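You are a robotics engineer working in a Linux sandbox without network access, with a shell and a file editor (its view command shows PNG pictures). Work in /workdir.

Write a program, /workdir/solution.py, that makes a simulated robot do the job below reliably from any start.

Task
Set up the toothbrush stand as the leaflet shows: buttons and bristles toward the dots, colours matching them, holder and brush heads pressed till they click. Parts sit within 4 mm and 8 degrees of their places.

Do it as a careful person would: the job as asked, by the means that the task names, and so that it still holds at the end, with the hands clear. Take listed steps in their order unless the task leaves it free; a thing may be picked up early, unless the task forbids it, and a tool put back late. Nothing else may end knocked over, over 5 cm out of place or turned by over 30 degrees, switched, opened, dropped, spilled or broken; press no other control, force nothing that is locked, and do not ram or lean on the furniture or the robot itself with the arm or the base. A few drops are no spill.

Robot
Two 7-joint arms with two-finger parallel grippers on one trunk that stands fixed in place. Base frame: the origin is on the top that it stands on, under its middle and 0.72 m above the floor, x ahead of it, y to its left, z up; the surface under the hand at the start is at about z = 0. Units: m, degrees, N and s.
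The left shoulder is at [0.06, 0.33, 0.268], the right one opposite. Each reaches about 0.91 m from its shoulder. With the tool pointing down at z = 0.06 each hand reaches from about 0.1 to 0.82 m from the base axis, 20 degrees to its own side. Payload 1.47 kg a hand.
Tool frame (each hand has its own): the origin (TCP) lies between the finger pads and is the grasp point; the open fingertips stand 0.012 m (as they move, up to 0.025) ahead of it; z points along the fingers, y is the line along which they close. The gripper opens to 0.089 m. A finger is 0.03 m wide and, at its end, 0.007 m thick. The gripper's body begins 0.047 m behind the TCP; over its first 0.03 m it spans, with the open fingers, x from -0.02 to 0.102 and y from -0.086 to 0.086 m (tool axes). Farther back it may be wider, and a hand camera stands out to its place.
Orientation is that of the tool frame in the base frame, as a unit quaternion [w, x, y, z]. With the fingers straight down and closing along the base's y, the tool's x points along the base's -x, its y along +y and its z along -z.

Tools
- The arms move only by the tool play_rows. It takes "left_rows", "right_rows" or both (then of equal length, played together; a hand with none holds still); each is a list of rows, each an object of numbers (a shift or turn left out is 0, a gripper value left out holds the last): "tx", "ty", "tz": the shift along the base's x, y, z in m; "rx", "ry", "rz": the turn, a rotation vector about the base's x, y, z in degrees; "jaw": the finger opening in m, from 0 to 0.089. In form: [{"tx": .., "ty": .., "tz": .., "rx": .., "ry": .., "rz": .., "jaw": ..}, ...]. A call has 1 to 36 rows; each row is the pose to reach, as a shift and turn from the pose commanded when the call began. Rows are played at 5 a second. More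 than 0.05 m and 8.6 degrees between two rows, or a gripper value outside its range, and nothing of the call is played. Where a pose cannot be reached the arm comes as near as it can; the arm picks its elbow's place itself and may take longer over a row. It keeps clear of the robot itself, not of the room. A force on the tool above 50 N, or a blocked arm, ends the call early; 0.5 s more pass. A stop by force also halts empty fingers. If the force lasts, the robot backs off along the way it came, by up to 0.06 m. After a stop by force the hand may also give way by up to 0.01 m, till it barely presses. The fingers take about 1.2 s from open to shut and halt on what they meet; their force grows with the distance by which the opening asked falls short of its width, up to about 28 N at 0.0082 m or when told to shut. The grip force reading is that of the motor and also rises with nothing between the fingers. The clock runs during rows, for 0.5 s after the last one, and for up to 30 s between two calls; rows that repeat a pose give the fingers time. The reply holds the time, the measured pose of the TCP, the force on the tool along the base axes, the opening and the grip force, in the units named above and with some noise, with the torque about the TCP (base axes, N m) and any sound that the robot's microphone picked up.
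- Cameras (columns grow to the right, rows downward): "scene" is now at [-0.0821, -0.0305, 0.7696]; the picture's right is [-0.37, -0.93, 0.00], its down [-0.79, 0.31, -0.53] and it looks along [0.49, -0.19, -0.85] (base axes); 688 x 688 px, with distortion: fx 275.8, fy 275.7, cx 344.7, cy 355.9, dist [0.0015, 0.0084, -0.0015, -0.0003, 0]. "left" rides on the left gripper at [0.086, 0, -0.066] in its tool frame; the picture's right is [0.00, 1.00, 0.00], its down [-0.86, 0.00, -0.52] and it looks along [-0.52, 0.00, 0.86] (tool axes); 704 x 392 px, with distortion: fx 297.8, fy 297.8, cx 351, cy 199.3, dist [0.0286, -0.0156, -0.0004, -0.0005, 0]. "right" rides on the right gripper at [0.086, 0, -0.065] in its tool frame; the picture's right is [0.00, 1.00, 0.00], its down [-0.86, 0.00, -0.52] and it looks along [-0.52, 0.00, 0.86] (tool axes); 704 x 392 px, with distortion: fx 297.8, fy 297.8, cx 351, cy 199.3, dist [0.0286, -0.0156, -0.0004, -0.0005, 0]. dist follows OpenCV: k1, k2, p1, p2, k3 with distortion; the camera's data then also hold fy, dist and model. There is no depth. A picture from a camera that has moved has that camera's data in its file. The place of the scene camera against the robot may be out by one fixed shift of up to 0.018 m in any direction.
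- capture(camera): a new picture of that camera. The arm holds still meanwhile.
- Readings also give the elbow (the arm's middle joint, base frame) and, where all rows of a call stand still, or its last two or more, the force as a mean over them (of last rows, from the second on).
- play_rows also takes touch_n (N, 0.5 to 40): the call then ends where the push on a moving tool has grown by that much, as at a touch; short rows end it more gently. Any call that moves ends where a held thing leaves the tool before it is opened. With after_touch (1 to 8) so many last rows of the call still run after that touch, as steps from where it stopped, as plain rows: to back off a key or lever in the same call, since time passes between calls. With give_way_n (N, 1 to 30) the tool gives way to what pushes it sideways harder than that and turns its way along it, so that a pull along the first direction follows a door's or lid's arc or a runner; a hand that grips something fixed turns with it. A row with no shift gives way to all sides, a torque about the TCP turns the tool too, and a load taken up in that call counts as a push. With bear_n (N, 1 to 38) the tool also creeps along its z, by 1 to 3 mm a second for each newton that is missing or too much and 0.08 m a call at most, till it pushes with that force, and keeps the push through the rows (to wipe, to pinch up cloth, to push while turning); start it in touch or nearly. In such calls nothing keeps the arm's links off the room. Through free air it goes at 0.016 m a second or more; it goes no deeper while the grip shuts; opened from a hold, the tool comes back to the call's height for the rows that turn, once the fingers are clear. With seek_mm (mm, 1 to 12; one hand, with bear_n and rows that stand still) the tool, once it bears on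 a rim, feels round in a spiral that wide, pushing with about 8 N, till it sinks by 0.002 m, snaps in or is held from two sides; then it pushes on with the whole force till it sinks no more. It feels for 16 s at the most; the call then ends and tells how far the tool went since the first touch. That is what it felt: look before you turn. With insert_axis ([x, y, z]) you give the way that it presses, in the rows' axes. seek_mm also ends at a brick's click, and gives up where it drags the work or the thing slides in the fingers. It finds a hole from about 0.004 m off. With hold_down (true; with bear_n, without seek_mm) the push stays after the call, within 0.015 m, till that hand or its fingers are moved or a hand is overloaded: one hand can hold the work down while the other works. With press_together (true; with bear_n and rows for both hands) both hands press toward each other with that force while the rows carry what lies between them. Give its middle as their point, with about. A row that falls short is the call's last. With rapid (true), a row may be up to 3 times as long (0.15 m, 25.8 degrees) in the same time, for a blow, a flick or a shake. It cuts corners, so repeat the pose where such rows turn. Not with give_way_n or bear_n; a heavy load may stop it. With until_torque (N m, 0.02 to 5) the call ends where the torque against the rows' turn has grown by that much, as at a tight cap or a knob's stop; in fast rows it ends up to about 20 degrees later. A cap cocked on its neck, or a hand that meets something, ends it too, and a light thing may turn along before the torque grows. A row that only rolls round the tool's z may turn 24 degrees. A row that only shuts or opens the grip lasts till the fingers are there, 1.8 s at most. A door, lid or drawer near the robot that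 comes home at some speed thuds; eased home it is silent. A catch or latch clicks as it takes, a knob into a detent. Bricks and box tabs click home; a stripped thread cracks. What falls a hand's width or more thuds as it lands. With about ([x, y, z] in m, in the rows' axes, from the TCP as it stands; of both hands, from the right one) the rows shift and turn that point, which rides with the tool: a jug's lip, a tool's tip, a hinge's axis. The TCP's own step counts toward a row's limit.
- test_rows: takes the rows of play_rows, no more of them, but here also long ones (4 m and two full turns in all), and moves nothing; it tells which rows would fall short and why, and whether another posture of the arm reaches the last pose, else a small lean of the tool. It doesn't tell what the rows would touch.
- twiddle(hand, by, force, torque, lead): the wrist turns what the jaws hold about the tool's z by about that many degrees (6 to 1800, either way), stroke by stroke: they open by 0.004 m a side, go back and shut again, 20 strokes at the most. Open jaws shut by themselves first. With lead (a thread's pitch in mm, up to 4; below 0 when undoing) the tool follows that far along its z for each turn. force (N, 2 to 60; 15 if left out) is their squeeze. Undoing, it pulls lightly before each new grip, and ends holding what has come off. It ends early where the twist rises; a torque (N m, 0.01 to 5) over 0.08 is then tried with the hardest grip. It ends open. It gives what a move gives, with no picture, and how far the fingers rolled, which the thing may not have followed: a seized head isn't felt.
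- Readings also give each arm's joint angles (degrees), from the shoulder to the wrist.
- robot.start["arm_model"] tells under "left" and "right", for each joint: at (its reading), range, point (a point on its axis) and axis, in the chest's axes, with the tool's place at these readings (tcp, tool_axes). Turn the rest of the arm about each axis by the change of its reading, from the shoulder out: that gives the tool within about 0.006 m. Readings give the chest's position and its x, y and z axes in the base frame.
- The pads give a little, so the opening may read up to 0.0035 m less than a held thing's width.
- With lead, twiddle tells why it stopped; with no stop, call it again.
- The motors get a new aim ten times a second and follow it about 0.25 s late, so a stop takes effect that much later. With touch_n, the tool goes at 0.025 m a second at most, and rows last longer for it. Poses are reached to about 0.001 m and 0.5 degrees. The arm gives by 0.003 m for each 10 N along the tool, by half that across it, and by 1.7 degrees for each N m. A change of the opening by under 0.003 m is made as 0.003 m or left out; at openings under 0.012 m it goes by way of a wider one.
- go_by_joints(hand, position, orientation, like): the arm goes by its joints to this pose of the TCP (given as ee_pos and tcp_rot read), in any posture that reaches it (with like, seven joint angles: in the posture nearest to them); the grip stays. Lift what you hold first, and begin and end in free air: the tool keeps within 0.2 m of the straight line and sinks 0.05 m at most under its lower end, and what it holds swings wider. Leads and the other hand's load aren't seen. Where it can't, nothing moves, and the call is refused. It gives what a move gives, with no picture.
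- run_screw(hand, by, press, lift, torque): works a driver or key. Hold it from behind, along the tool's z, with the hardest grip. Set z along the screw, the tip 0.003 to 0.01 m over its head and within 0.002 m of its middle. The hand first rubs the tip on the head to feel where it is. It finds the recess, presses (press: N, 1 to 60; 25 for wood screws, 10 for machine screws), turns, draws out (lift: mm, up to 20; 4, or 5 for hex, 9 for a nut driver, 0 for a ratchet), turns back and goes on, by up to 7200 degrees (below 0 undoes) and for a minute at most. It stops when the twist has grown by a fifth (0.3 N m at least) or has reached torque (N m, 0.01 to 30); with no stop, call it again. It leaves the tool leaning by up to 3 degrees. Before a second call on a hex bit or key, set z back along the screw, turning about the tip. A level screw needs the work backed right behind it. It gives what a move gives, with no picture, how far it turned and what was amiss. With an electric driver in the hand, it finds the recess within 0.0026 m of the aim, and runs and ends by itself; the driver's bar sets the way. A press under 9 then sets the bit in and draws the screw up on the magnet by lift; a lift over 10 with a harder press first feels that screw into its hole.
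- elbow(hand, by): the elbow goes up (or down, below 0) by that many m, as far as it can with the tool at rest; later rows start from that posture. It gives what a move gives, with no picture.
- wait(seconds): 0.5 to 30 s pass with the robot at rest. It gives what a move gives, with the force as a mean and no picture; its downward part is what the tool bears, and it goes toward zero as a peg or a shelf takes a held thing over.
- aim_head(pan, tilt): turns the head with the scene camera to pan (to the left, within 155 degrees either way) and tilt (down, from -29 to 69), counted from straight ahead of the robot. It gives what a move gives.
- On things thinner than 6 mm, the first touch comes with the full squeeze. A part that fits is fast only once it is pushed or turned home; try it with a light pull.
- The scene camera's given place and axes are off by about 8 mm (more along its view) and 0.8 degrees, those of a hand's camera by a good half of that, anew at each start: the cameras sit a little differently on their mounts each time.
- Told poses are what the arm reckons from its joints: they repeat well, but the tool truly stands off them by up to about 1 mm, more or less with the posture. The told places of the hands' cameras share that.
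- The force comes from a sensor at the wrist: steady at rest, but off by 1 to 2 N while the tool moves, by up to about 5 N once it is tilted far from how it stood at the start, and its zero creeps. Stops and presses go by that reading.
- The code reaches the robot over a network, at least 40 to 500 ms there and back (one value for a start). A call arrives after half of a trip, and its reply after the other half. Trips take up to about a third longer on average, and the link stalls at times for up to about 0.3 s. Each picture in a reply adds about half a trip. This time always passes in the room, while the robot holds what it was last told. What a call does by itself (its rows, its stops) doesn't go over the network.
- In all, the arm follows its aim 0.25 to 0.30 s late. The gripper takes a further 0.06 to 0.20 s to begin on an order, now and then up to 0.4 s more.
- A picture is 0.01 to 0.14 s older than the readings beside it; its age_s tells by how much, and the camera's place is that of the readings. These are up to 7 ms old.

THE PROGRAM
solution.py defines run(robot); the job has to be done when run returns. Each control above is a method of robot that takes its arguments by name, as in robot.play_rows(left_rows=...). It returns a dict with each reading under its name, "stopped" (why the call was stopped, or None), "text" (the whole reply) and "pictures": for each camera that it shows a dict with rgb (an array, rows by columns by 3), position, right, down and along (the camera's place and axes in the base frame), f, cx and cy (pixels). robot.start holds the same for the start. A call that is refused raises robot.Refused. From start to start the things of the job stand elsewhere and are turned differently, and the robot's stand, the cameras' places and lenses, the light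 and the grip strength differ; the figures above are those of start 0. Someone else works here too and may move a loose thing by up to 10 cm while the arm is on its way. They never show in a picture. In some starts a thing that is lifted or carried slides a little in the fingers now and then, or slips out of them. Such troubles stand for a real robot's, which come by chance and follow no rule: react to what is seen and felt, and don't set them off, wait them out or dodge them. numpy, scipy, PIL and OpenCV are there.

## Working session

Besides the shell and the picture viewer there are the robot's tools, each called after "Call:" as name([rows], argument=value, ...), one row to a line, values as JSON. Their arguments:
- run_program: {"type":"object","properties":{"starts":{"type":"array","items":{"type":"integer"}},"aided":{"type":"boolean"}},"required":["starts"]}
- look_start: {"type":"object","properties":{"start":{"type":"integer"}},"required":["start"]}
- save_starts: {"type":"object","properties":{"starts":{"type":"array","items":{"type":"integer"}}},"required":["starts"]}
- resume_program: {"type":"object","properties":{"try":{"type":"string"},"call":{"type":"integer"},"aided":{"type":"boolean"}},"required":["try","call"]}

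Start 0 reads:
time_s: 0.0
left_ee_pos: [0.3902, -0.0328, 0.329]
left_tcp_rot: [0.0, 0.0, 1.0, 0.0]
left_ft_force: [0.0, 0.0, 0.0]
left_ft_torque: [0.0, 0.0, 0.0]
left_opening: 0.0887
left_finger_force: 0.0
left_joint angles: [38.1, 2.3, 9.8, 97.7, -0.4, 80.0, -132.0]
left_elbow: [0.1038, 0.284, 0.5591]
right_ee_pos: [0.3813, -0.5146, 0.3525]
right_tcp_rot: [-0.001, -0.001, 1.0, 0.0]
right_ft_force: [0.0, 0.0, 0.0]
right_ft_torque: [0.0, 0.0, 0.0]
right_opening: 0.0887
right_finger_force: 0.1
right_joint angles: [-62.6, -23.5, 25.8, 116.8, 10.0, 84.7, 140.2]
right_elbow: [0.0461, -0.2542, 0.5561]
chest position: [-0.0001, -0.0001, 0.268]
chest axes: [[1.0, -0.0002, 0.0], [0.0002, 1.0, 0.0], [0.0, 0.0, 1.0]]
head pan, tilt: [-21.4, 58.2]
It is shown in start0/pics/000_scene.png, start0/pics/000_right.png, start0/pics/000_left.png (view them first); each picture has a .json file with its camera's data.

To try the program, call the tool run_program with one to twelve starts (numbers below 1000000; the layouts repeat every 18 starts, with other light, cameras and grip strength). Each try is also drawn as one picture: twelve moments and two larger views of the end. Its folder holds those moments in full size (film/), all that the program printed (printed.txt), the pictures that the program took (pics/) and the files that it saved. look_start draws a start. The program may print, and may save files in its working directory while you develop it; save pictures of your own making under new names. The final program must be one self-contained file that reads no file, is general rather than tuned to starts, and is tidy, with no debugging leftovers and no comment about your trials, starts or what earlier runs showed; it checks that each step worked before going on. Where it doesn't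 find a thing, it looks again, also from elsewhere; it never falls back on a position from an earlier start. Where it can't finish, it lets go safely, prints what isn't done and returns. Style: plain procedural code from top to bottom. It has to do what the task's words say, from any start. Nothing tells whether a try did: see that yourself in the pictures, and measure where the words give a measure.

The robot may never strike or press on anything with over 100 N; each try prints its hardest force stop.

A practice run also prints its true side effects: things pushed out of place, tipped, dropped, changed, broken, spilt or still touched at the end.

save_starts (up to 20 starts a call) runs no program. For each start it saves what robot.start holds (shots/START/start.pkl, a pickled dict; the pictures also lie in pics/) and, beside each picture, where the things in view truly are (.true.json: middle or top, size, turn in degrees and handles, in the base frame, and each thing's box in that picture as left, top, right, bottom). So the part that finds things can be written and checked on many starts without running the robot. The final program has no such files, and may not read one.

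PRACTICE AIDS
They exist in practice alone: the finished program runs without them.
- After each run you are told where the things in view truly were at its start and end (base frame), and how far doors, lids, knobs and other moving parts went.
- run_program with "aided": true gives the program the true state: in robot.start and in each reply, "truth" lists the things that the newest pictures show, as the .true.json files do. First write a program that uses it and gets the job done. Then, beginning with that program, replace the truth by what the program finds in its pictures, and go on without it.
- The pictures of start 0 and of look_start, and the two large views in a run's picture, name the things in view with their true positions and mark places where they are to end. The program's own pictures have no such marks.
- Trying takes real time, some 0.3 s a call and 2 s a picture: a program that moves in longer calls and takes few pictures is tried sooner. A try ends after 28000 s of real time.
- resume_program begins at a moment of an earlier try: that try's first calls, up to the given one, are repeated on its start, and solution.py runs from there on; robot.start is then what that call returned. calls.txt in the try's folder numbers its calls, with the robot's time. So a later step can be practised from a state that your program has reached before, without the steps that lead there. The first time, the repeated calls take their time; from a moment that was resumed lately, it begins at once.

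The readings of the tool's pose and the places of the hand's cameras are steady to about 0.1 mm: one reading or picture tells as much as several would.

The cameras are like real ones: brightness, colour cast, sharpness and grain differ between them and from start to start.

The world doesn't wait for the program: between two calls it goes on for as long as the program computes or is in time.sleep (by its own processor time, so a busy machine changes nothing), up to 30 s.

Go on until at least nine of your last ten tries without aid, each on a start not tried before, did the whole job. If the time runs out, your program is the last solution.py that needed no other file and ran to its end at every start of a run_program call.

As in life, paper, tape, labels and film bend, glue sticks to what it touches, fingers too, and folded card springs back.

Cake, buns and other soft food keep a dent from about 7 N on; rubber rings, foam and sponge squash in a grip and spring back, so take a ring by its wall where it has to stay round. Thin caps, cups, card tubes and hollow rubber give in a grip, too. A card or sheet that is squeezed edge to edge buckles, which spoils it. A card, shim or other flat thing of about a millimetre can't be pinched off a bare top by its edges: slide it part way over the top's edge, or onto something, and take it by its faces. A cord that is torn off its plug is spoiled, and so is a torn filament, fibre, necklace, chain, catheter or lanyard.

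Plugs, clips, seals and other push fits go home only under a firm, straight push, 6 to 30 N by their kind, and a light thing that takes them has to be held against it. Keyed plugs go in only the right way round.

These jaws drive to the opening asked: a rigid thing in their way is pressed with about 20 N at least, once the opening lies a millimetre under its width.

```bash
cd /workdir; ls -laR . | head -50; cat start0/pics/*.json; nproc; free -g; python3 -V; pip list 2>/dev/null
```

```text
.:
total 16
drwxr-xr-x  4 agent agent 4096 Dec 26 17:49 .
drwxr-xr-x 22 root  root  4096 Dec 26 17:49 ..
drwxr-xr-x  2 agent agent 4096 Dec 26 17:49 pics
drwxr-xr-x  3 agent agent 4096 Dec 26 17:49 start0

./pics:
total 8
drwxr-xr-x 2 agent agent 4096 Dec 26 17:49 .
drwxr-xr-x 4 agent agent 4096 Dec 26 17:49 ..

./start0:
total 12
drwxr-xr-x 3 agent agent 4096 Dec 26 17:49 .
drwxr-xr-x 4 agent agent 4096 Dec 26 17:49 ..
drwxr-xr-x 2 agent agent 4096 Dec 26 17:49 pics

./start0/pics:
total 1340
drwxr-xr-x 2 agent agent   4096 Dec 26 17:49 .
drwxr-xr-x 3 agent agent   4096 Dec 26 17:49 ..
-rw-r--r-- 1 agent agent    275 Jan  1  1970 000_left.json
-rw-r--r-- 1 agent agent 461666 Jan  1  1970 000_left.png
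-rw-r--r-- 1 agent agent    276 Jan  1  1970 000_right.json
-rw-r--r-- 1 agent agent 348068 Jan  1  1970 000_right.png
-rw-r--r-- 1 agent agent    280 Jan  1  1970 000_scene.json
-rw-r--r-- 1 agent agent 536990 Jan  1  1970 000_scene.png
{"position": [0.3034, -0.0341, 0.395], "right": [0.0004, 1.0, 0.0008], "down": [0.8556, -0.0007, 0.5176], "along": [0.5176, 0.0005, -0.8556], "f": 297.8, "cx": 351.0, "cy": 199.3, "fy": 297.8, "dist": [0.0286, -0.0156, -0.0004, -0.0005, 0], "model": "radial", "age_s": 0.043}{"position": [0.2958, -0.5149, 0.4189], "right": [-0.0019, 1.0, 0.0006], "down": [0.8563, 0.0013, 0.5165], "along": [0.5165, 0.0015, -0.8563], "f": 297.8, "cx": 351.0, "cy": 199.3, "fy": 297.8, "dist": [0.0286, -0.0156, -0.0004, -0.0005, 0], "model": "radial", "age_s": 0.039}{"position": [-0.0821, -0.0305, 0.7696], "right": [-0.3656, -0.9308, 0.0], "down": [-0.7907, 0.3106, -0.5276], "along": [0.4911, -0.1929, -0.8495], "f": 275.8, "cx": 344.7, "cy": 355.9, "fy": 275.7, "dist": [0.0015, 0.0084, -0.0015, -0.0003, 0], "model": "radial", "age_s": 0.023}2
               total        used        free      shared  buff/cache   available
Mem:               3           0           3           0           0           3
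Swap:              0           0           0
Python 3.13.15
```

View /workdir/start0/pics/000_scene.png

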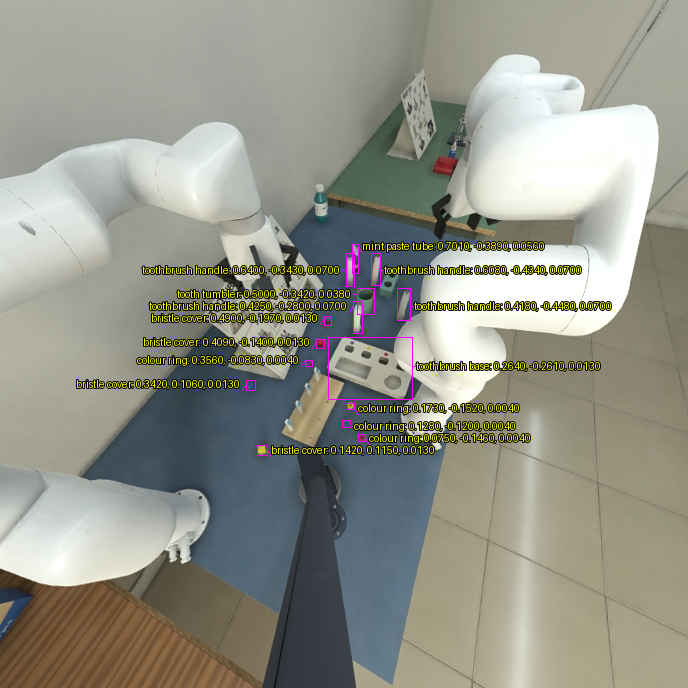

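View /workdir/start0/pics/000_right.png

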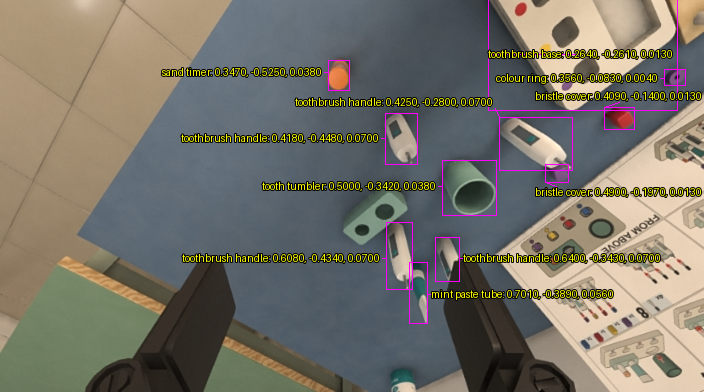

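View /workdir/start0/pics/000_left.png

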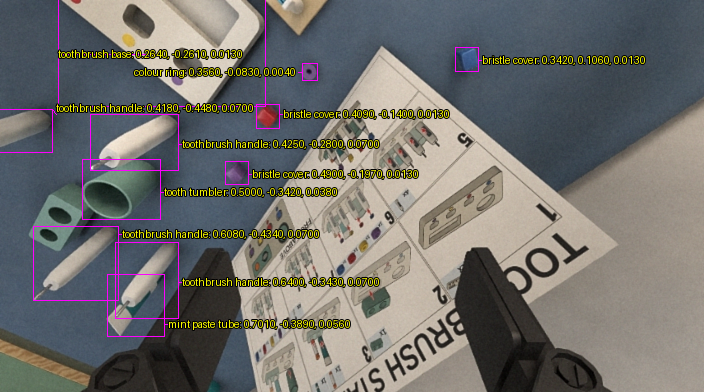

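Call:
save_starts(starts=[0,1,2,3,4,5,6,7,8,9,10,11,12,13,14,15,16,17])

```text
shots/0: start.pkl, pics/000_scene.true.json, pics/000_right.true.json, pics/000_left.true.json
shots/1: start.pkl, pics/000_scene.true.json, pics/000_right.true.json, pics/000_left.true.json
shots/2: start.pkl, pics/000_scene.true.json, pics/000_right.true.json, pics/000_left.true.json
shots/3: start.pkl, pics/000_scene.true.json, pics/000_right.true.json, pics/000_left.true.json
shots/4: start.pkl, pics/000_scene.true.json, pics/000_right.true.json, pics/000_left.true.json
shots/5: start.pkl, pics/000_scene.true.json, pics/000_right.true.json, pics/000_left.true.json
shots/6: start.pkl, pics/000_scene.true.json, pics/000_right.true.json, pics/000_left.true.json
shots/7: start.pkl, pics/000_scene.true.json, pics/000_right.true.json, pics/000_left.true.json
shots/8: start.pkl, pics/000_scene.true.json, pics/000_right.true.json, pics/000_left.true.json
shots/9: start.pkl, pics/000_scene.true.json, pics/000_right.true.json, pics/000_left.true.json
shots/10: start.pkl, pics/000_scene.true.json, pics/000_right.true.json, pics/000_left.true.json
shots/11: start.pkl, pics/000_scene.true.json, pics/000_right.true.json, pics/000_left.true.json
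shots/12: start.pkl, pics/000_scene.true.json, pics/000_right.true.json, pics/000_left.true.json
shots/13: start.pkl, pics/000_scene.true.json, pics/000_right.true.json, pics/000_left.true.json
shots/14: start.pkl, pics/000_scene.true.json, pics/000_right.true.json, pics/000_left.true.json
shots/15: start.pkl, pics/000_scene.true.json, pics/000_right.true.json, pics/000_left.true.json
shots/16: start.pkl, pics/000_scene.true.json, pics/000_right.true.json, pics/000_left.true.json
shots/17: start.pkl, pics/000_scene.true.json, pics/000_right.true.json, pics/000_left.true.json
```

Call:
look_start(start=1)

```text
time_s: 0.0
left_ee_pos: [0.4202, 0.4513, 0.3415]
left_tcp_rot: [0.0, -0.001, 1.0, 0.001]
left_ft_force: [0.0, 0.0, 0.0]
left_ft_torque: [0.0, 0.0, 0.0]
left_opening: 0.0888
left_finger_force: 0.0
left_joint angles: [-34.0, -19.7, 12.7, 117.5, 4.2, 81.7, 157.5]
left_elbow: [0.025, 0.2921, 0.561]
right_ee_pos: [0.3271, -0.3303, 0.2161]
right_tcp_rot: [0.0, 0.0, 1.0, 0.0]
right_ft_force: [0.0, 0.0, 0.0]
right_ft_torque: [0.0, 0.0, 0.0]
right_opening: 0.0888
right_finger_force: 0.0
right_joint angles: [48.8, -55.0, -39.1, 151.9, -31.9, 78.0, -148.8]
right_elbow: [-0.058, -0.5149, 0.47]
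chest position: [0.0002, -0.0, 0.268]
chest axes: [[1.0, 0.0, 0.0], [0.0, 1.0, 0.0], [0.0, 0.0, 1.0]]
head pan, tilt: [24.6, 59.6]
pictures: runs/002_start1/pics/000_scene.png, runs/002_start1/pics/000_right.png, runs/002_start1/pics/000_left.png
```

```bash
cd /workdir; ls -R shots/0 runs; cat shots/0/pics/000_scene.true.json; echo; python3 -c "
import pickle
d=pickle.load(open('shots/0/start.pkl','rb'))
for k,v in d.items():
    if k=='pictures':
        for c,p in v.items(): print(c,{a:(b if a!='rgb' else b.shape) for a,b in p.items()})
    else: print(k,':',v)
"; python3 -c "
import numpy,scipy,cv2,PIL;print(numpy.__version__,scipy.__version__,cv2.__version__,PIL.__version__)
import matplotlib"
```

```text
runs:
002_start1

runs/002_start1:
pics

runs/002_start1/pics:
000_left.json
000_left.png
000_right.json
000_right.png
000_scene.json
000_scene.png

shots/0:
pics
start.pkl

shots/0/pics:
000_left.json
000_left.png
000_left.true.json
000_right.json
000_right.png
000_right.true.json
000_scene.json
000_scene.png
000_scene.true.json
{"time_s": 0.0, "things": [{"name": "toothbrush base", "centre": [0.264, -0.261, 0.013], "size": [0.25, 0.132, 0.026], "yaw": 45.0, "tilt": 0, "foot_top_z": [0.0, 0.026], "box": [328, 337, 412, 399]}, {"name": "toothbrush handle", "centre": [0.425, -0.28, 0.07], "size": [0.029, 0.024, 0.14], "yaw": -43.0, "tilt": 0, "foot_top_z": [0.0, 0.14], "box": [353, 301, 362, 333]}, {"name": "colour ring", "centre": [0.128, -0.12, 0.004], "size": [0.018, 0.018, 0.008], "yaw": -154.0, "tilt": 0, "foot_top_z": [0.0, 0.008], "box": [342, 420, 350, 427]}, {"name": "bristle cover", "centre": [0.342, 0.106, 0.013], "size": [0.017, 0.021, 0.026], "yaw": -66.0, "tilt": 0, "foot_top_z": [0.0, 0.026], "box": [246, 380, 255, 390]}, {"name": "toothbrush handle",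 "centre": [0.418, -0.448, 0.07], "size": [0.029, 0.024, 0.14], "yaw": -51.0, "tilt": 0, "foot_top_z": [0.0, 0.14], "box": [397, 288, 410, 320]}, {"name": "colour ring", "centre": [0.075, -0.146, 0.004], "size": [0.018, 0.018, 0.008], "yaw": 169.0, "tilt": 0, "foot_top_z": [0.0, 0.008], "box": [358, 434, 365, 441]}, {"name": "bristle cover", "centre": [0.409, -0.14, 0.013], "size": [0.017, 0.021, 0.026], "yaw": -44.0, "tilt": 0, "foot_top_z": [0.0, 0.026], "box": [316, 339, 324, 348]}, {"name": "toothbrush handle", "centre": [0.64, -0.343, 0.07], "size": [0.029, 0.024, 0.14], "yaw": -13.0, "tilt": 0, "foot_top_z": [0.0, 0.14], "box": [346, 253, 354, 286]}, {"name": "colour ring", "centre": [0.173, -0.152, 0.004], "size": [0.018, 0.018, 0.008], "yaw": -30.0, "tilt": 0, "foot_top_z": [0.0, 0.008], "box": [347, 403, 354, 409]}, {"name": "bristle cover", "centre": [0.142, 0.115, 0.013], "size": [0.017, 0.021, 0.026], "yaw": 174.0, "tilt": 0, "foot_top_z": [0.0, 0.026], "box": [257, 445, 267, 455]}, {"name": "toothbrush handle", "centre": [0.608, -0.434, 0.07], "size": [0.029, 0.024, 0.14], "yaw": -40.0, "tilt": 0, "foot_top_z": [0.0, 0.14], "box": [371, 253, 380, 285]}, {"name": "colour ring", "centre": [0.356, -0.083, 0.004], "size": [0.018, 0.018, 0.008], "yaw": -17.0, "tilt": 0, "foot_top_z": [0.0, 0.008], "box": [305, 360, 312, 366]}, {"name": "bristle cover", "centre": [0.49, -0.197, 0.013], "size": [0.017, 0.021, 0.026], "yaw": 122.0, "tilt": 0, "foot_top_z": [0.0, 0.026], "box": [324, 316, 331, 325]}, {"name": "tooth tumbler", "centre": [0.5, -0.342, 0.038], "size": [0.058, 0.058, 0.075], "yaw": 130.0, "tilt": 0, "foot_top_z": [0.0, 0.075], "box": [357, 288, 374, 314]}, {"name": "mint paste tube", "centre": [0.701, -0.389, 0.056], "size": [0.041, 0.029, 0.112], "yaw":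 -174.0, "tilt": 0, "foot_top_z": [0.0, 0.112], "box": [352, 244, 358, 273]}, {"name": "sand timer", "centre": [0.347, -0.525, 0.038], "size": [0.023, 0.023, 0.075], "yaw": 142.0, "tilt": 0, "foot_top_z": [0.0, 0.075]}]}
stopped : None
text : time_s: 0.0
left_ee_pos: [0.3902, -0.0328, 0.329]
left_tcp_rot: [0.0, 0.0, 1.0, 0.0]
left_ft_force: [0.0, 0.0, 0.0]
left_ft_torque: [0.0, 0.0, 0.0]
left_opening: 0.0887
left_finger_force: 0.0
left_joint angles: [38.1, 2.3, 9.8, 97.7, -0.4, 80.0, -132.0]
left_elbow: [0.1038, 0.284, 0.5591]
right_ee_pos: [0.3813, -0.5146, 0.3525]
right_tcp_rot: [-0.001, -0.001, 1.0, 0.0]
right_ft_force: [0.0, 0.0, 0.0]
right_ft_torque: [0.0, 0.0, 0.0]
right_opening: 0.0887
right_finger_force: 0.1
right_joint angles: [-62.6, -23.5, 25.8, 116.8, 10.0, 84.7, 140.2]
right_elbow: [0.0461, -0.2542, 0.5561]
chest position: [-0.0001, -0.0001, 0.268]
chest axes: [[1.0, -0.0002, 0.0], [0.0002, 1.0, 0.0], [0.0, 0.0, 1.0]]
head pan, tilt: [-21.4, 58.2]
time_s : 0.0
left_ee_pos : [0.3902, -0.0328, 0.329]
left_tcp_rot : [0.0, 0.0, 1.0, 0.0]
left_ft_force : [0.0, 0.0, 0.0]
left_ft_torque : [0.0, 0.0, 0.0]
left_opening : 0.0887
left_finger_force : 0.0
left_joint angles : [38.1, 2.3, 9.8, 97.7, -0.4, 80.0, -132.0]
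left_elbow : [0.1038, 0.284, 0.5591]
right_ee_pos : [0.3813, -0.5146, 0.3525]
right_tcp_rot : [-0.001, -0.001, 1.0, 0.0]
right_ft_force : [0.0, 0.0, 0.0]
right_ft_torque : [0.0, 0.0, 0.0]
right_opening : 0.0887
right_finger_force : 0.1
right_joint angles : [-62.6, -23.5, 25.8, 116.8, 10.0, 84.7, 140.2]
right_elbow : [0.0461, -0.2542, 0.5561]
chest position : [-0.0001, -0.0001, 0.268]
chest axes : [[1.0, -0.0002, 0.0], [0.0002, 1.0, 0.0], [0.0, 0.0, 1.0]]
head pan, tilt : [-21.4, 58.2]
scene {'position': array([-0.0821, -0.0305,  0.7696]), 'right': array([-0.3656, -0.9308,  0.    ]), 'down': array([-0.7907,  0.3106, -0.5276]), 'along': array([ 0.4911, -0.1929, -0.8495]), 'f': 275.8, 'cx': 344.7, 'cy': 355.9, 'fy': 275.7, 'dist': array([ 0.0015,  0.0084, -0.0015, -0.0003,  0.    ]), 'model': 'radial', 'age_s': 0.023, 'rgb': (688, 688, 3)}
right {'position': array([ 0.2958, -0.5149,  0.4189]), 'right': array([-1.9e-03,  1.0e+00,  6.0e-04]), 'down': array([0.8563, 0.0013, 0.5165]), 'along': array([ 0.5165,  0.0015, -0.8563]), 'f': 297.8, 'cx': 351.0, 'cy': 199.3, 'fy': 297.8, 'dist': array([ 0.0286, -0.0156, -0.0004, -0.0005,  0.    ]), 'model': 'radial', 'age_s': 0.039, 'rgb': (392, 704, 3)}
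left {'position': array([ 0.3034, -0.0341,  0.395 ]), 'right': array([4.e-04, 1.e+00, 8.e-04]), 'down': array([ 8.556e-01, -7.000e-04,  5.176e-01]), 'along': array([ 5.176e-01,  5.000e-04, -8.556e-01]), 'f': 297.8, 'cx': 351.0, 'cy': 199.3, 'fy': 297.8, 'dist': array([ 0.0286, -0.0156, -0.0004, -0.0005,  0.    ]), 'model': 'radial', 'age_s': 0.043, 'rgb': (392, 704, 3)}
arm_model : {'left': {'at': [38.12, 2.27, 9.84, 97.74, -0.4, 80.03, -132.01], 'range': [[-175.0, 175.0], [-116.0, 118.0], [-175.0, 175.0], [-3.0, 181.0], [-175.0, 175.0], [-95.0, 178.0], [-175.0, 175.0]], 'point': [[0.06, 0.33, 0.0], [0.06, 0.33, 0.0], [0.0691, 0.3228, 0.2928], [0.1042, 0.2839, 0.2908], [0.3393, 0.0235, 0.3077], [0.3393, 0.0235, 0.3077], [0.3901, -0.033, 0.2107]], 'axis': [[0.0, 0.0, -1.0], [0.6173, 0.7867, 0.0], [-0.0311, 0.0244, -0.9992], [0.7425, 0.6698, -0.0068], [-0.6588, 0.7321, 0.1733], [0.7434, 0.6689, 0.0002], [0.0, -0.0002, 1.0]], 'slides': [False, False, False, False, False, False, False], 'tcp': [0.3901, -0.0329, 0.0609], 'tool_axes': [[-1.0, 0.0004, 0.0], [0.0004, 1.0, 0.0002], [0.0, 0.0002, -1.0]]}, 'right': {'at': [-62.59, -23.5, 25.76, 116.82, 9.98, 84.7, 140.23], 'range': [[-175.0, 175.0], [-116.0, 118.0], [-175.0, 175.0], [-3.0, 181.0], [-175.0, 175.0], [-95.0, 178.0], [-175.0, 175.0]], 'point': [[0.06, -0.33, 0.0], [0.06, -0.33, 0.0], [0.0062, -0.2263, 0.2687], [0.0464, -0.2543, 0.2876], [0.323, -0.4661, 0.3316], [0.323, -0.4661, 0.3316], [0.3814, -0.5146, 0.2345]], 'axis': [[0.0, 0.0, 1.0], [0.8878, 0.4603, 0.0], [-0.1835, 0.354, 0.9171], [0.6161, 0.7684, -0.1733], [0.7664, -0.6356, -0.0933], [0.6383, 0.7698, -0.0008], [-0.0012, 0.0, -1.0]], 'slides': [False, False, False, False, False, False, False], 'tcp': [0.3812, -0.5146, 0.0847], 'tool_axes': [[-1.0, -0.0018, 0.0012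], [-0.0018, 1.0, 0.0], [-0.0012, 0.0, -1.0]]}}
2.3.5 1.16.1 4.12.0 12.3.0Traceback (most recent call last):
  File "<string>", line 3, in <module>
    import matplotlib
ModuleNotFoundError: No module named 'matplotlib'
```

View /workdir/runs/002_start1/pics/000_scene.png

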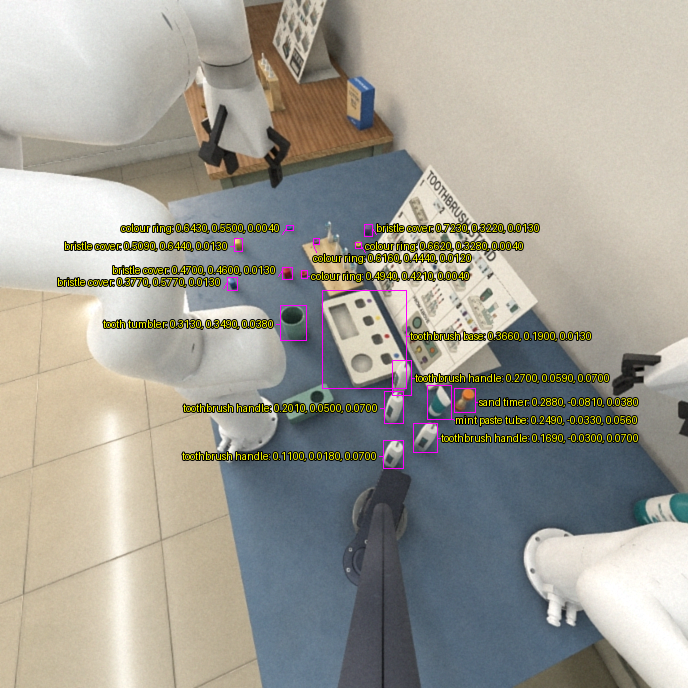

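```bash
cd /workdir; mkdir -p dev tmp; cat > dev/mont.py <<'E'
import cv2,sys,numpy as np
def mont(ims,cols,out,scale=1):
    h=max(i.shape[0] for i in ims); w=max(i.shape[1] for i in ims)
    rows=(len(ims)+cols-1)//cols
    M=np.zeros((rows*h,cols*w,3),np.uint8)
    for k,i in enumerate(ims):
        M[(k//cols)*h:(k//cols)*h+i.shape[0],(k%cols)*w:(k%cols)*w+i.shape[1]]=i
    if scale!=1: M=cv2.resize(M,None,fx=scale,fy=scale,interpolation=cv2.INTER_CUBIC if scale>1 else cv2.INTER_AREA)
    cv2.imwrite(out,M)
E
python3 -c "
import sys;sys.path.insert(0,'dev')
from mont import *
for g in range(2):
  ims=[]
  for s in range(9*g,9*g+9):
    i=cv2.imread(f'shots/{s}/pics/000_scene.png')[100:560,100:620].copy()
    cv2.putText(i,str(s),(5,25),0,0.9,(0,0,255),2)
    ims.append(i)
  mont(ims,3,f'tmp/m{g}.png')
"
```

```text
(no output)
```

View /workdir/tmp/m0.png

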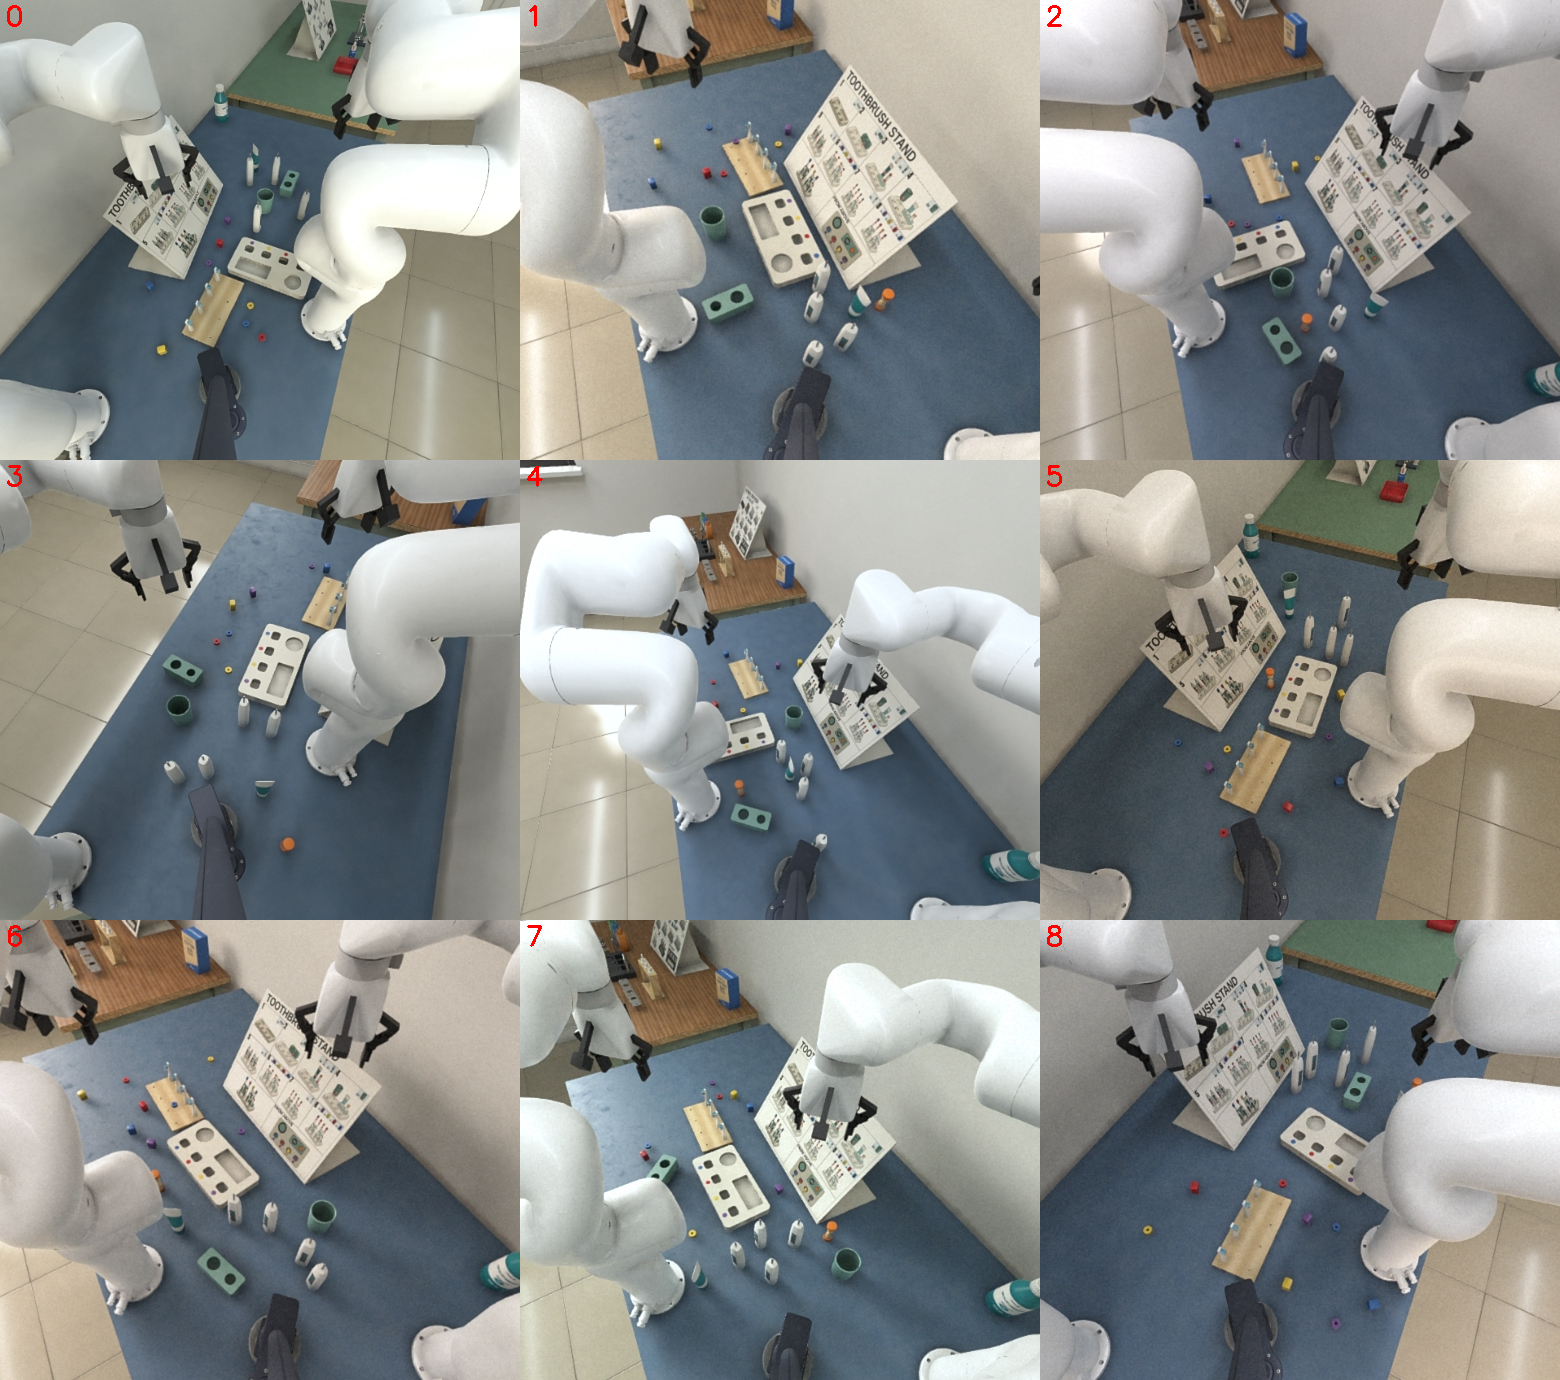

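View /workdir/tmp/m1.png

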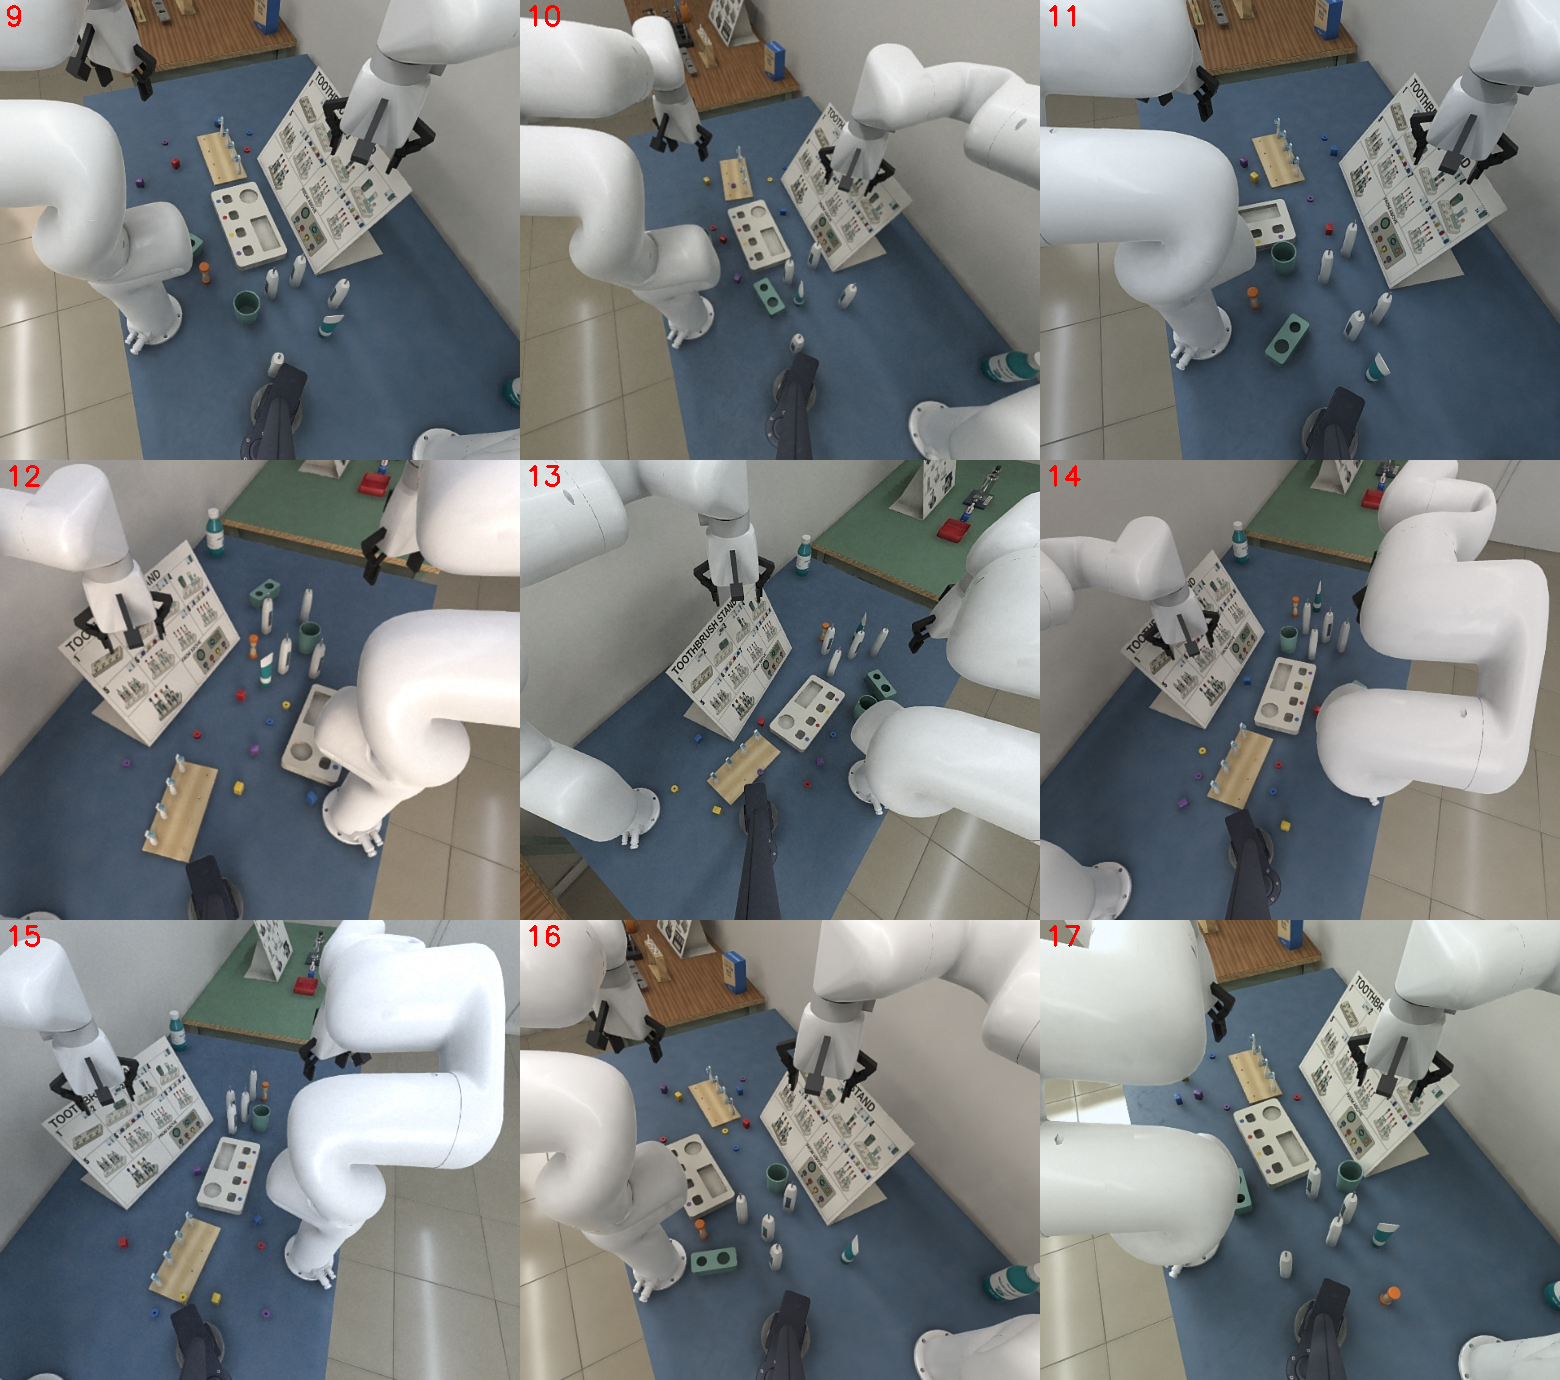

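```bash
cd /workdir; cat > dev/geo.py <<'E'
import numpy as np, cv2, pickle, json
def load(s): return pickle.load(open(f'/workdir/shots/{s}/start.pkl','rb'))
def truth(s):
    T={}
    for c in ('scene','left','right'):
        for t in json.load(open(f'/workdir/shots/{s}/pics/000_{c}.true.json'))['things']:
            T[(t['name'],tuple(t['centre']))]=t
    return list(T.values())
def K(p): return np.array([[p['f'],0,p['cx']],[0,p['fy'],p['cy']],[0,0,1.]])
def Rc(p): return np.array([p['right'],p['down'],p['along']],float).T
def rays(p,uv):
    n=cv2.undistortPoints(np.array(uv,float).reshape(-1,1,2),K(p),np.array(p['dist'],float)).reshape(-1,2)
    return np.c_[n,np.ones(len(n))]@Rc(p).T
def onz(p,uv,z=0):
    d=rays(p,uv); o=np.array(p['position'])
    return o+d*((z-o[2])/d[:,2])[:,None]
def loadpic(path):
    p=json.load(open(path.replace('.png','.json')))
    p['rgb']=cv2.imread(path)[:,:,::-1].copy()
    for k in ('position','right','down','along','dist'): p[k]=np.array(p[k],float)
    return p
E
python3 -c "
import sys;sys.path.insert(0,'dev')
from geo import *
np.set_printoptions(precision=3,suppress=True)
p=load(1)['pictures']['scene']
print(onz(p,[(384,262),(428,390),(499,362)]))
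for z in (.2,.25,.28,.3):print(onz(p,[(428,165),(537,300)],z))
names=set()
for s in range(18):
    T=truth(s)
    names|={(t['name'],tuple(t['size'])) for t in T}
    b=[t for t in T if t['name']=='toothbrush base']
    print(s,len(T),b[0]['centre'],b[0]['yaw'],load(s)['head pan, tilt'],load(s)['pictures']['left']['rgb'].shape,load(s)['pictures']['left']['f'],load(s)['pictures']['scene']['rgb'].shape,load(s)['pictures']['scene']['f'], np.max([np.hypot(*t['centre'][:2]) for t in T]).round(2),np.min([np.hypot(*t['centre'][:2]) for t in T]).round(2))
for n in sorted(names):print(n)
"
```

```text
[[ 0.667  0.25   0.   ]
 [ 0.32   0.002  0.   ]
 [ 0.467 -0.136  0.   ]]
[[ 0.856  0.216  0.2  ]
 [ 0.501 -0.13   0.2  ]]
[[ 0.773  0.2    0.25 ]
 [ 0.449 -0.116  0.25 ]]
[[ 0.723  0.191  0.28 ]
 [ 0.418 -0.107  0.28 ]]
[[ 0.69   0.184  0.3  ]
 [ 0.397 -0.101  0.3  ]]
0 16 [0.264, -0.261, 0.013] 45.0 [-21.4, 58.2] (392, 704, 3) 297.8 (688, 688, 3) 275.8 0.8 0.16
1 16 [0.366, 0.19, 0.013] 44.0 [24.6, 59.6] (392, 704, 3) 297.8 (688, 688, 3) 353.7 0.85 0.11
2 16 [0.288, 0.293, 0.013] 136.0 [24.5, 59.5] (392, 704, 3) 297.8 (688, 688, 3) 312.2 0.87 0.1
3 16 [0.345, -0.308, 0.013] 136.0 [-23.2, 64.9] (392, 704, 3) 297.8 (688, 688, 3) 314.8 0.89 0.13
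4 16 [0.287, 0.344, 0.013] -45.0 [27.4, 53.5] (392, 704, 3) 297.8 (688, 688, 3) 261.3 0.87 0.1
5 16 [0.367, -0.283, 0.013] 137.0 [-23.5, 59.2] (392, 704, 3) 297.8 (688, 688, 3) 319.6 0.9 0.1
6 16 [0.382, 0.255, 0.013] -127.0 [15.9, 58.7] (392, 704, 3) 297.8 (688, 688, 3) 337.9 0.87 0.15
7 16 [0.371, 0.265, 0.013] -135.0 [16.5, 55.5] (392, 704, 3) 297.8 (688, 688, 3) 317.3 0.91 0.17
8 16 [0.346, -0.31, 0.013] -147.0 [-18.3, 61.1] (392, 704, 3) 297.8 (688, 688, 3) 357.8 0.85 0.11
9 16 [0.388, 0.254, 0.013] -135.0 [27.0, 59.9] (392, 704, 3) 297.8 (688, 688, 3) 346.2 0.87 0.08
10 16 [0.385, 0.278, 0.013] -134.0 [24.0, 58.9] (392, 704, 3) 297.8 (688, 688, 3) 276.9 0.83 0.1
11 16 [0.328, 0.395, 0.013] -47.0 [29.0, 58.6] (392, 704, 3) 297.8 (688, 688, 3) 356.6 0.84 0.15
12 16 [0.262, -0.37, 0.013] -46.0 [-23.1, 57.0] (392, 704, 3) 297.8 (688, 688, 3) 357.8 0.81 0.24
13 16 [0.3, -0.195, 0.013] -45.0 [-8.0, 63.1] (392, 704, 3) 297.8 (688, 688, 3) 259.4 0.74 0.11
14 16 [0.368, -0.261, 0.013] -40.0 [-25.0, 59.7] (392, 704, 3) 297.8 (688, 688, 3) 300.9 0.85 0.1
15 16 [0.382, -0.268, 0.013] -43.0 [-28.8, 56.3] (392, 704, 3) 297.8 (688, 688, 3) 299.5 0.82 0.11
16 16 [0.315, 0.357, 0.013] -131.0 [18.8, 57.8] (392, 704, 3) 297.8 (688, 688, 3) 312.9 0.85 0.16
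17 16 [0.378, 0.272, 0.013] -131.0 [23.2, 60.4] (392, 704, 3) 297.8 (688, 688, 3) 344.8 0.84 0.13
('bristle cover', (0.017, 0.021, 0.026))
('colour ring', (0.018, 0.018, 0.008))
('mint paste tube', (0.041, 0.029, 0.112))
('sand timer', (0.023, 0.023, 0.075))
('tooth tumbler', (0.058, 0.058, 0.075))
('toothbrush base', (0.25, 0.132, 0.026))
('toothbrush handle', (0.029, 0.024, 0.14))
('toothbrush head', (0.015, 0.018, 0.068))
```

```bash
cd /workdir; cat > dev/base.py <<'E'
import numpy as np, cv2, json, os, pickle
from scipy.spatial.transform import Rotation as Rot
np.set_printoptions(precision=4,suppress=True,linewidth=200)
S={}
def upd(r):
    S['r']=r; return r
def pose(h):
    r=S['r']; w,x,y,z=r[h+'_tcp_rot']
    return np.array(r[h+'_ee_pos']), Rot.from_quat([x,y,z,w]).as_matrix()
def down(yaw,tilt=0):
    return Rot.from_euler('z',yaw,degrees=True).as_matrix()@Rot.from_euler('y',-tilt,degrees=True).as_matrix()@np.diag([-1.,1,-1])
def quat(R):
    x,y,z,w=Rot.from_matrix(R).as_quat(); return [w,x,y,z]
def move(h,p,R=None,jaw=None,step=0.04,**kw):
    robot=S['robot']
    p0,R0=pose(h)
    if R is None: R=R0
    d=np.array(p)-p0; rv=Rot.from_matrix(R@R0.T).as_rotvec(degrees=True)
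    n=int(max(1,np.ceil(np.linalg.norm(d)/step),np.ceil(np.linalg.norm(rv)/8)))
    rows=[]
    for k in range(1,n+1):
        row=dict(zip(('tx','ty','tz','rx','ry','rz'),map(float,np.r_[d,rv]*k/n)))
        if jaw is not None: row['jaw']=jaw
        rows.append(row)
    r=upd(robot.play_rows(**{h+'_rows':rows},**kw))
    p1,R1=pose(h)
    print('move',h,np.array(p),'err',p1-p,round(np.degrees(Rot.from_matrix(R@R1.T).magnitude()),2),r['stopped'],r[h+'_ft_force'],r[h+'_joint angles'],list(r.get('pictures',{}) or []))
    return r
def look(h,cam,R):
    move(h,np.array(cam)-R@np.array([0.086,0,-0.066]),R)
    r=upd(S['robot'].capture(camera=h))
    return r['pictures'][h]
E
cat dev/base.py > solution.py; cat >> solution.py <<'E'
def run(robot):
    S['robot']=robot; upd(robot.start)
    print(os.getcwd(), os.listdir('.'), os.path.exists('/workdir/dev'))
    print(json.dumps(robot.start.get('truth'))[:1500])
    h='left'
    c=np.array([0.55,0.07,0.13]); n=np.array([-0.6,0.6,0.53]); u=np.array([-0.707,-0.707,0]); v=np.cross(n,u)
    look(h,c+0.30*n+[0,0,0.03],down(-45,22))
    print(S['r']['text'])
    for a,b in [(-.15,.08),(-0.05,.08),(.05,.08),(.15,.08),(.15,-.0),(0.05,-0.0),(-.05,0),(-.15,0)]:
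        look(h,c+0.17*n+a*u+b*v+[0,0,0.06],down(-45,10))
E
```

```text
(no output)
```

Call:
run_program(starts=[1], aided=true)

```text
start 1: the program crashed; ended at 2 s after 2 calls; force stops 0; side effects: none; picture: runs/003_start1/film.png
truly, at the start (base frame, m): toothbrush base middle [0.366, 0.19, 0.013], turned 44.0 degrees; toothbrush handle middle [0.27, 0.059, 0.07], turned -139.0 degrees; colour ring middle [0.643, 0.55, 0.004], turned 117.0 degrees; bristle cover middle [0.377, 0.577, 0.013], turned -36.0 degrees; toothbrush handle middle [0.201, 0.05, 0.07], turned -117.0 degrees; colour ring middle [0.494, 0.421, 0.004], turned -151.0 degrees; bristle cover middle [0.47, 0.46, 0.013], turned -129.0 degrees; toothbrush handle middle [0.169, -0.03, 0.07], turned -99.0 degrees; colour ring middle [0.662, 0.328, 0.004], turned 179.0 degrees; bristle cover middle [0.509, 0.644, 0.013], turned 129.0 degrees; toothbrush handle middle [0.11, 0.018, 0.07], turned -107.0 degrees; colour ring middle [0.616, 0.444, 0.012], turned 70.0 degrees; bristle cover middle [0.723, 0.322, 0.013], turned -82.0 degrees; tooth tumbler middle [0.313, 0.349, 0.038], turned -134.0 degrees; mint paste tube middle [0.249, -0.033, 0.056], turned 47.0 degrees; sand timer middle [0.288, -0.081, 0.038], turned 97.0 degrees
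truly, at the end (base frame, m): toothbrush base middle [0.366, 0.19, 0.013], turned 44.0 degrees; toothbrush handle middle [0.27, 0.059, 0.07], turned -139.0 degrees; colour ring middle [0.643, 0.55, 0.004], turned 117.0 degrees; bristle cover middle [0.377, 0.577, 0.013], turned -36.0 degrees; toothbrush handle middle [0.201, 0.05, 0.07], turned -117.0 degrees; colour ring middle [0.494, 0.421, 0.004], turned -151.0 degrees; bristle cover middle [0.47, 0.46, 0.013], turned -129.0 degrees; toothbrush handle middle [0.169, -0.03, 0.07], turned -99.0 degrees; colour ring middle [0.662, 0.328, 0.004], turned 179.0 degrees; bristle cover middle [0.509, 0.644, 0.013], turned 129.0 degrees; toothbrush handle middle [0.11, 0.018, 0.07], turned -107.0 degrees; colour ring middle [0.616, 0.444, 0.012], turned 70.0 degrees; bristle cover middle [0.723, 0.322, 0.013], turned -82.0 degrees; tooth tumbler middle [0.313, 0.349, 0.038], turned -134.0 degrees; mint paste tube middle [0.249, -0.033, 0.056], turned 47.0 degrees; sand timer middle [0.288, -0.081, 0.038], turned 97.0 degrees
/workdir/runs/003_start1 ['.link', 'solution.py', 'printed.txt', 'pics'] True
[{"name": "toothbrush base", "centre": [0.366, 0.19, 0.013], "size": [0.25, 0.132, 0.026], "yaw": 44.0, "tilt": 0, "foot_top_z": [0.0, 0.026]}, {"name": "toothbrush handle", "centre": [0.27, 0.059, 0.07], "size": [0.029, 0.024, 0.14], "yaw": -139.0, "tilt": 0, "foot_top_z": [0.0, 0.14]}, {"name": "colour ring", "centre": [0.643, 0.55, 0.004], "size": [0.018, 0.018, 0.008], "yaw": 117.0, "tilt": 0, "foot_top_z": [0.0, 0.008]}, {"name": "bristle cover", "centre": [0.377, 0.577, 0.013], "size": [0.017, 0.021, 0.026], "yaw": -36.0, "tilt": 0, "foot_top_z": [0.0, 0.026]}, {"name": "toothbrush handle", "centre": [0.201, 0.05, 0.07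], "size": [0.029, 0.024, 0.14], "yaw": -117.0, "tilt": 0, "foot_top_z": [0.0, 0.14]}, {"name": "colour ring", "centre": [0.494, 0.421, 0.004], "size": [0.018, 0.018, 0.008], "yaw": -151.0, "tilt": 0, "foot_top_z": [0.0, 0.008]}, {"name": "bristle cover", "centre": [0.47, 0.46, 0.013], "size": [0.017, 0.021, 0.026], "yaw": -129.0, "tilt": 0, "foot_top_z": [0.0, 0.026]}, {"name": "toothbrush handle", "centre": [0.169, -0.03, 0.07], "size": [0.029, 0.024, 0.14], "yaw": -99.0, "tilt": 0, "foot_top_z": [0.0, 0.14]}, {"name": "colour ring", "centre": [0.662, 0.328, 0.004], "size": [0.018, 0.018, 0.008], "yaw": 179.0, "tilt": 0, "foot_top_z": [0.0, 0.008]}, {"name": "bristle cover", "centre": [0.509, 0.644, 0.013], "size": [0.017, 0.021, 0.026], "yaw": 129.0, "tilt": 0, "foot_top_z": [0.0, 0.026]}, {"name": "toothbrush handle", "centre": [0.11, 0.018, 0.07], "si
move left [0.4439 0.1761 0.29  ] err [ 0.     -0.0007 -0.0001] 0.16 None [0.1, -0.4, 0.0] [-9.5, -29.6, 23.2, 138.2, 28.6, 53.4, 133.8] []
taken
Traceback (most recent call last):
  File "solution.py", line 42, in run
    look(h,c+0.17*n+a*u+b*v+[0,0,0.06],down(-45,10))
    ~~~~^^^^^^^^^^^^^^^^^^^^^^^^^^^^^^^^^^^^^^^^^^^^
  File "solution.py", line 30, in look
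    move(h,np.array(cam)-R@np.array([0.086,0,-0.066]),R)
    ~~~~^^^^^^^^^^^^^^^^^^^^^^^^^^^^^^^^^^^^^^^^^^^^^^^^
  File "solution.py", line 16, in move
    p0,R0=pose(h)
          ~~~~^^^
  File "solution.py", line 8, in pose
    r=S['r']; w,x,y,z=r[h+'_tcp_rot']
                      ~^^^^^^^^^^^^^^
KeyError: 'left_tcp_rot'
```

```bash
cd /workdir; sed -i "s/    r=upd(S\['robot'\].capture(camera=h))/    r=S['robot'].capture(camera=h)/" dev/base.py solution.py; sed -i "/json.dumps(robot.start/d; /print(os.getcwd/d" solution.py; sed -i "s/^    r=S\['robot'\].capture(camera=h)/&; S['cap']=r/" dev/base.py solution.py; echo "    print({k:v for k,v in S['cap'].items() if k not in ('pictures','truth')}); print([t['name'] for t in S['cap']['truth']['things']] if isinstance(S['cap']['truth'],dict) else [t['name'] for t in S['cap']['truth']])" >> solution.py
```

```text
(no output)
```

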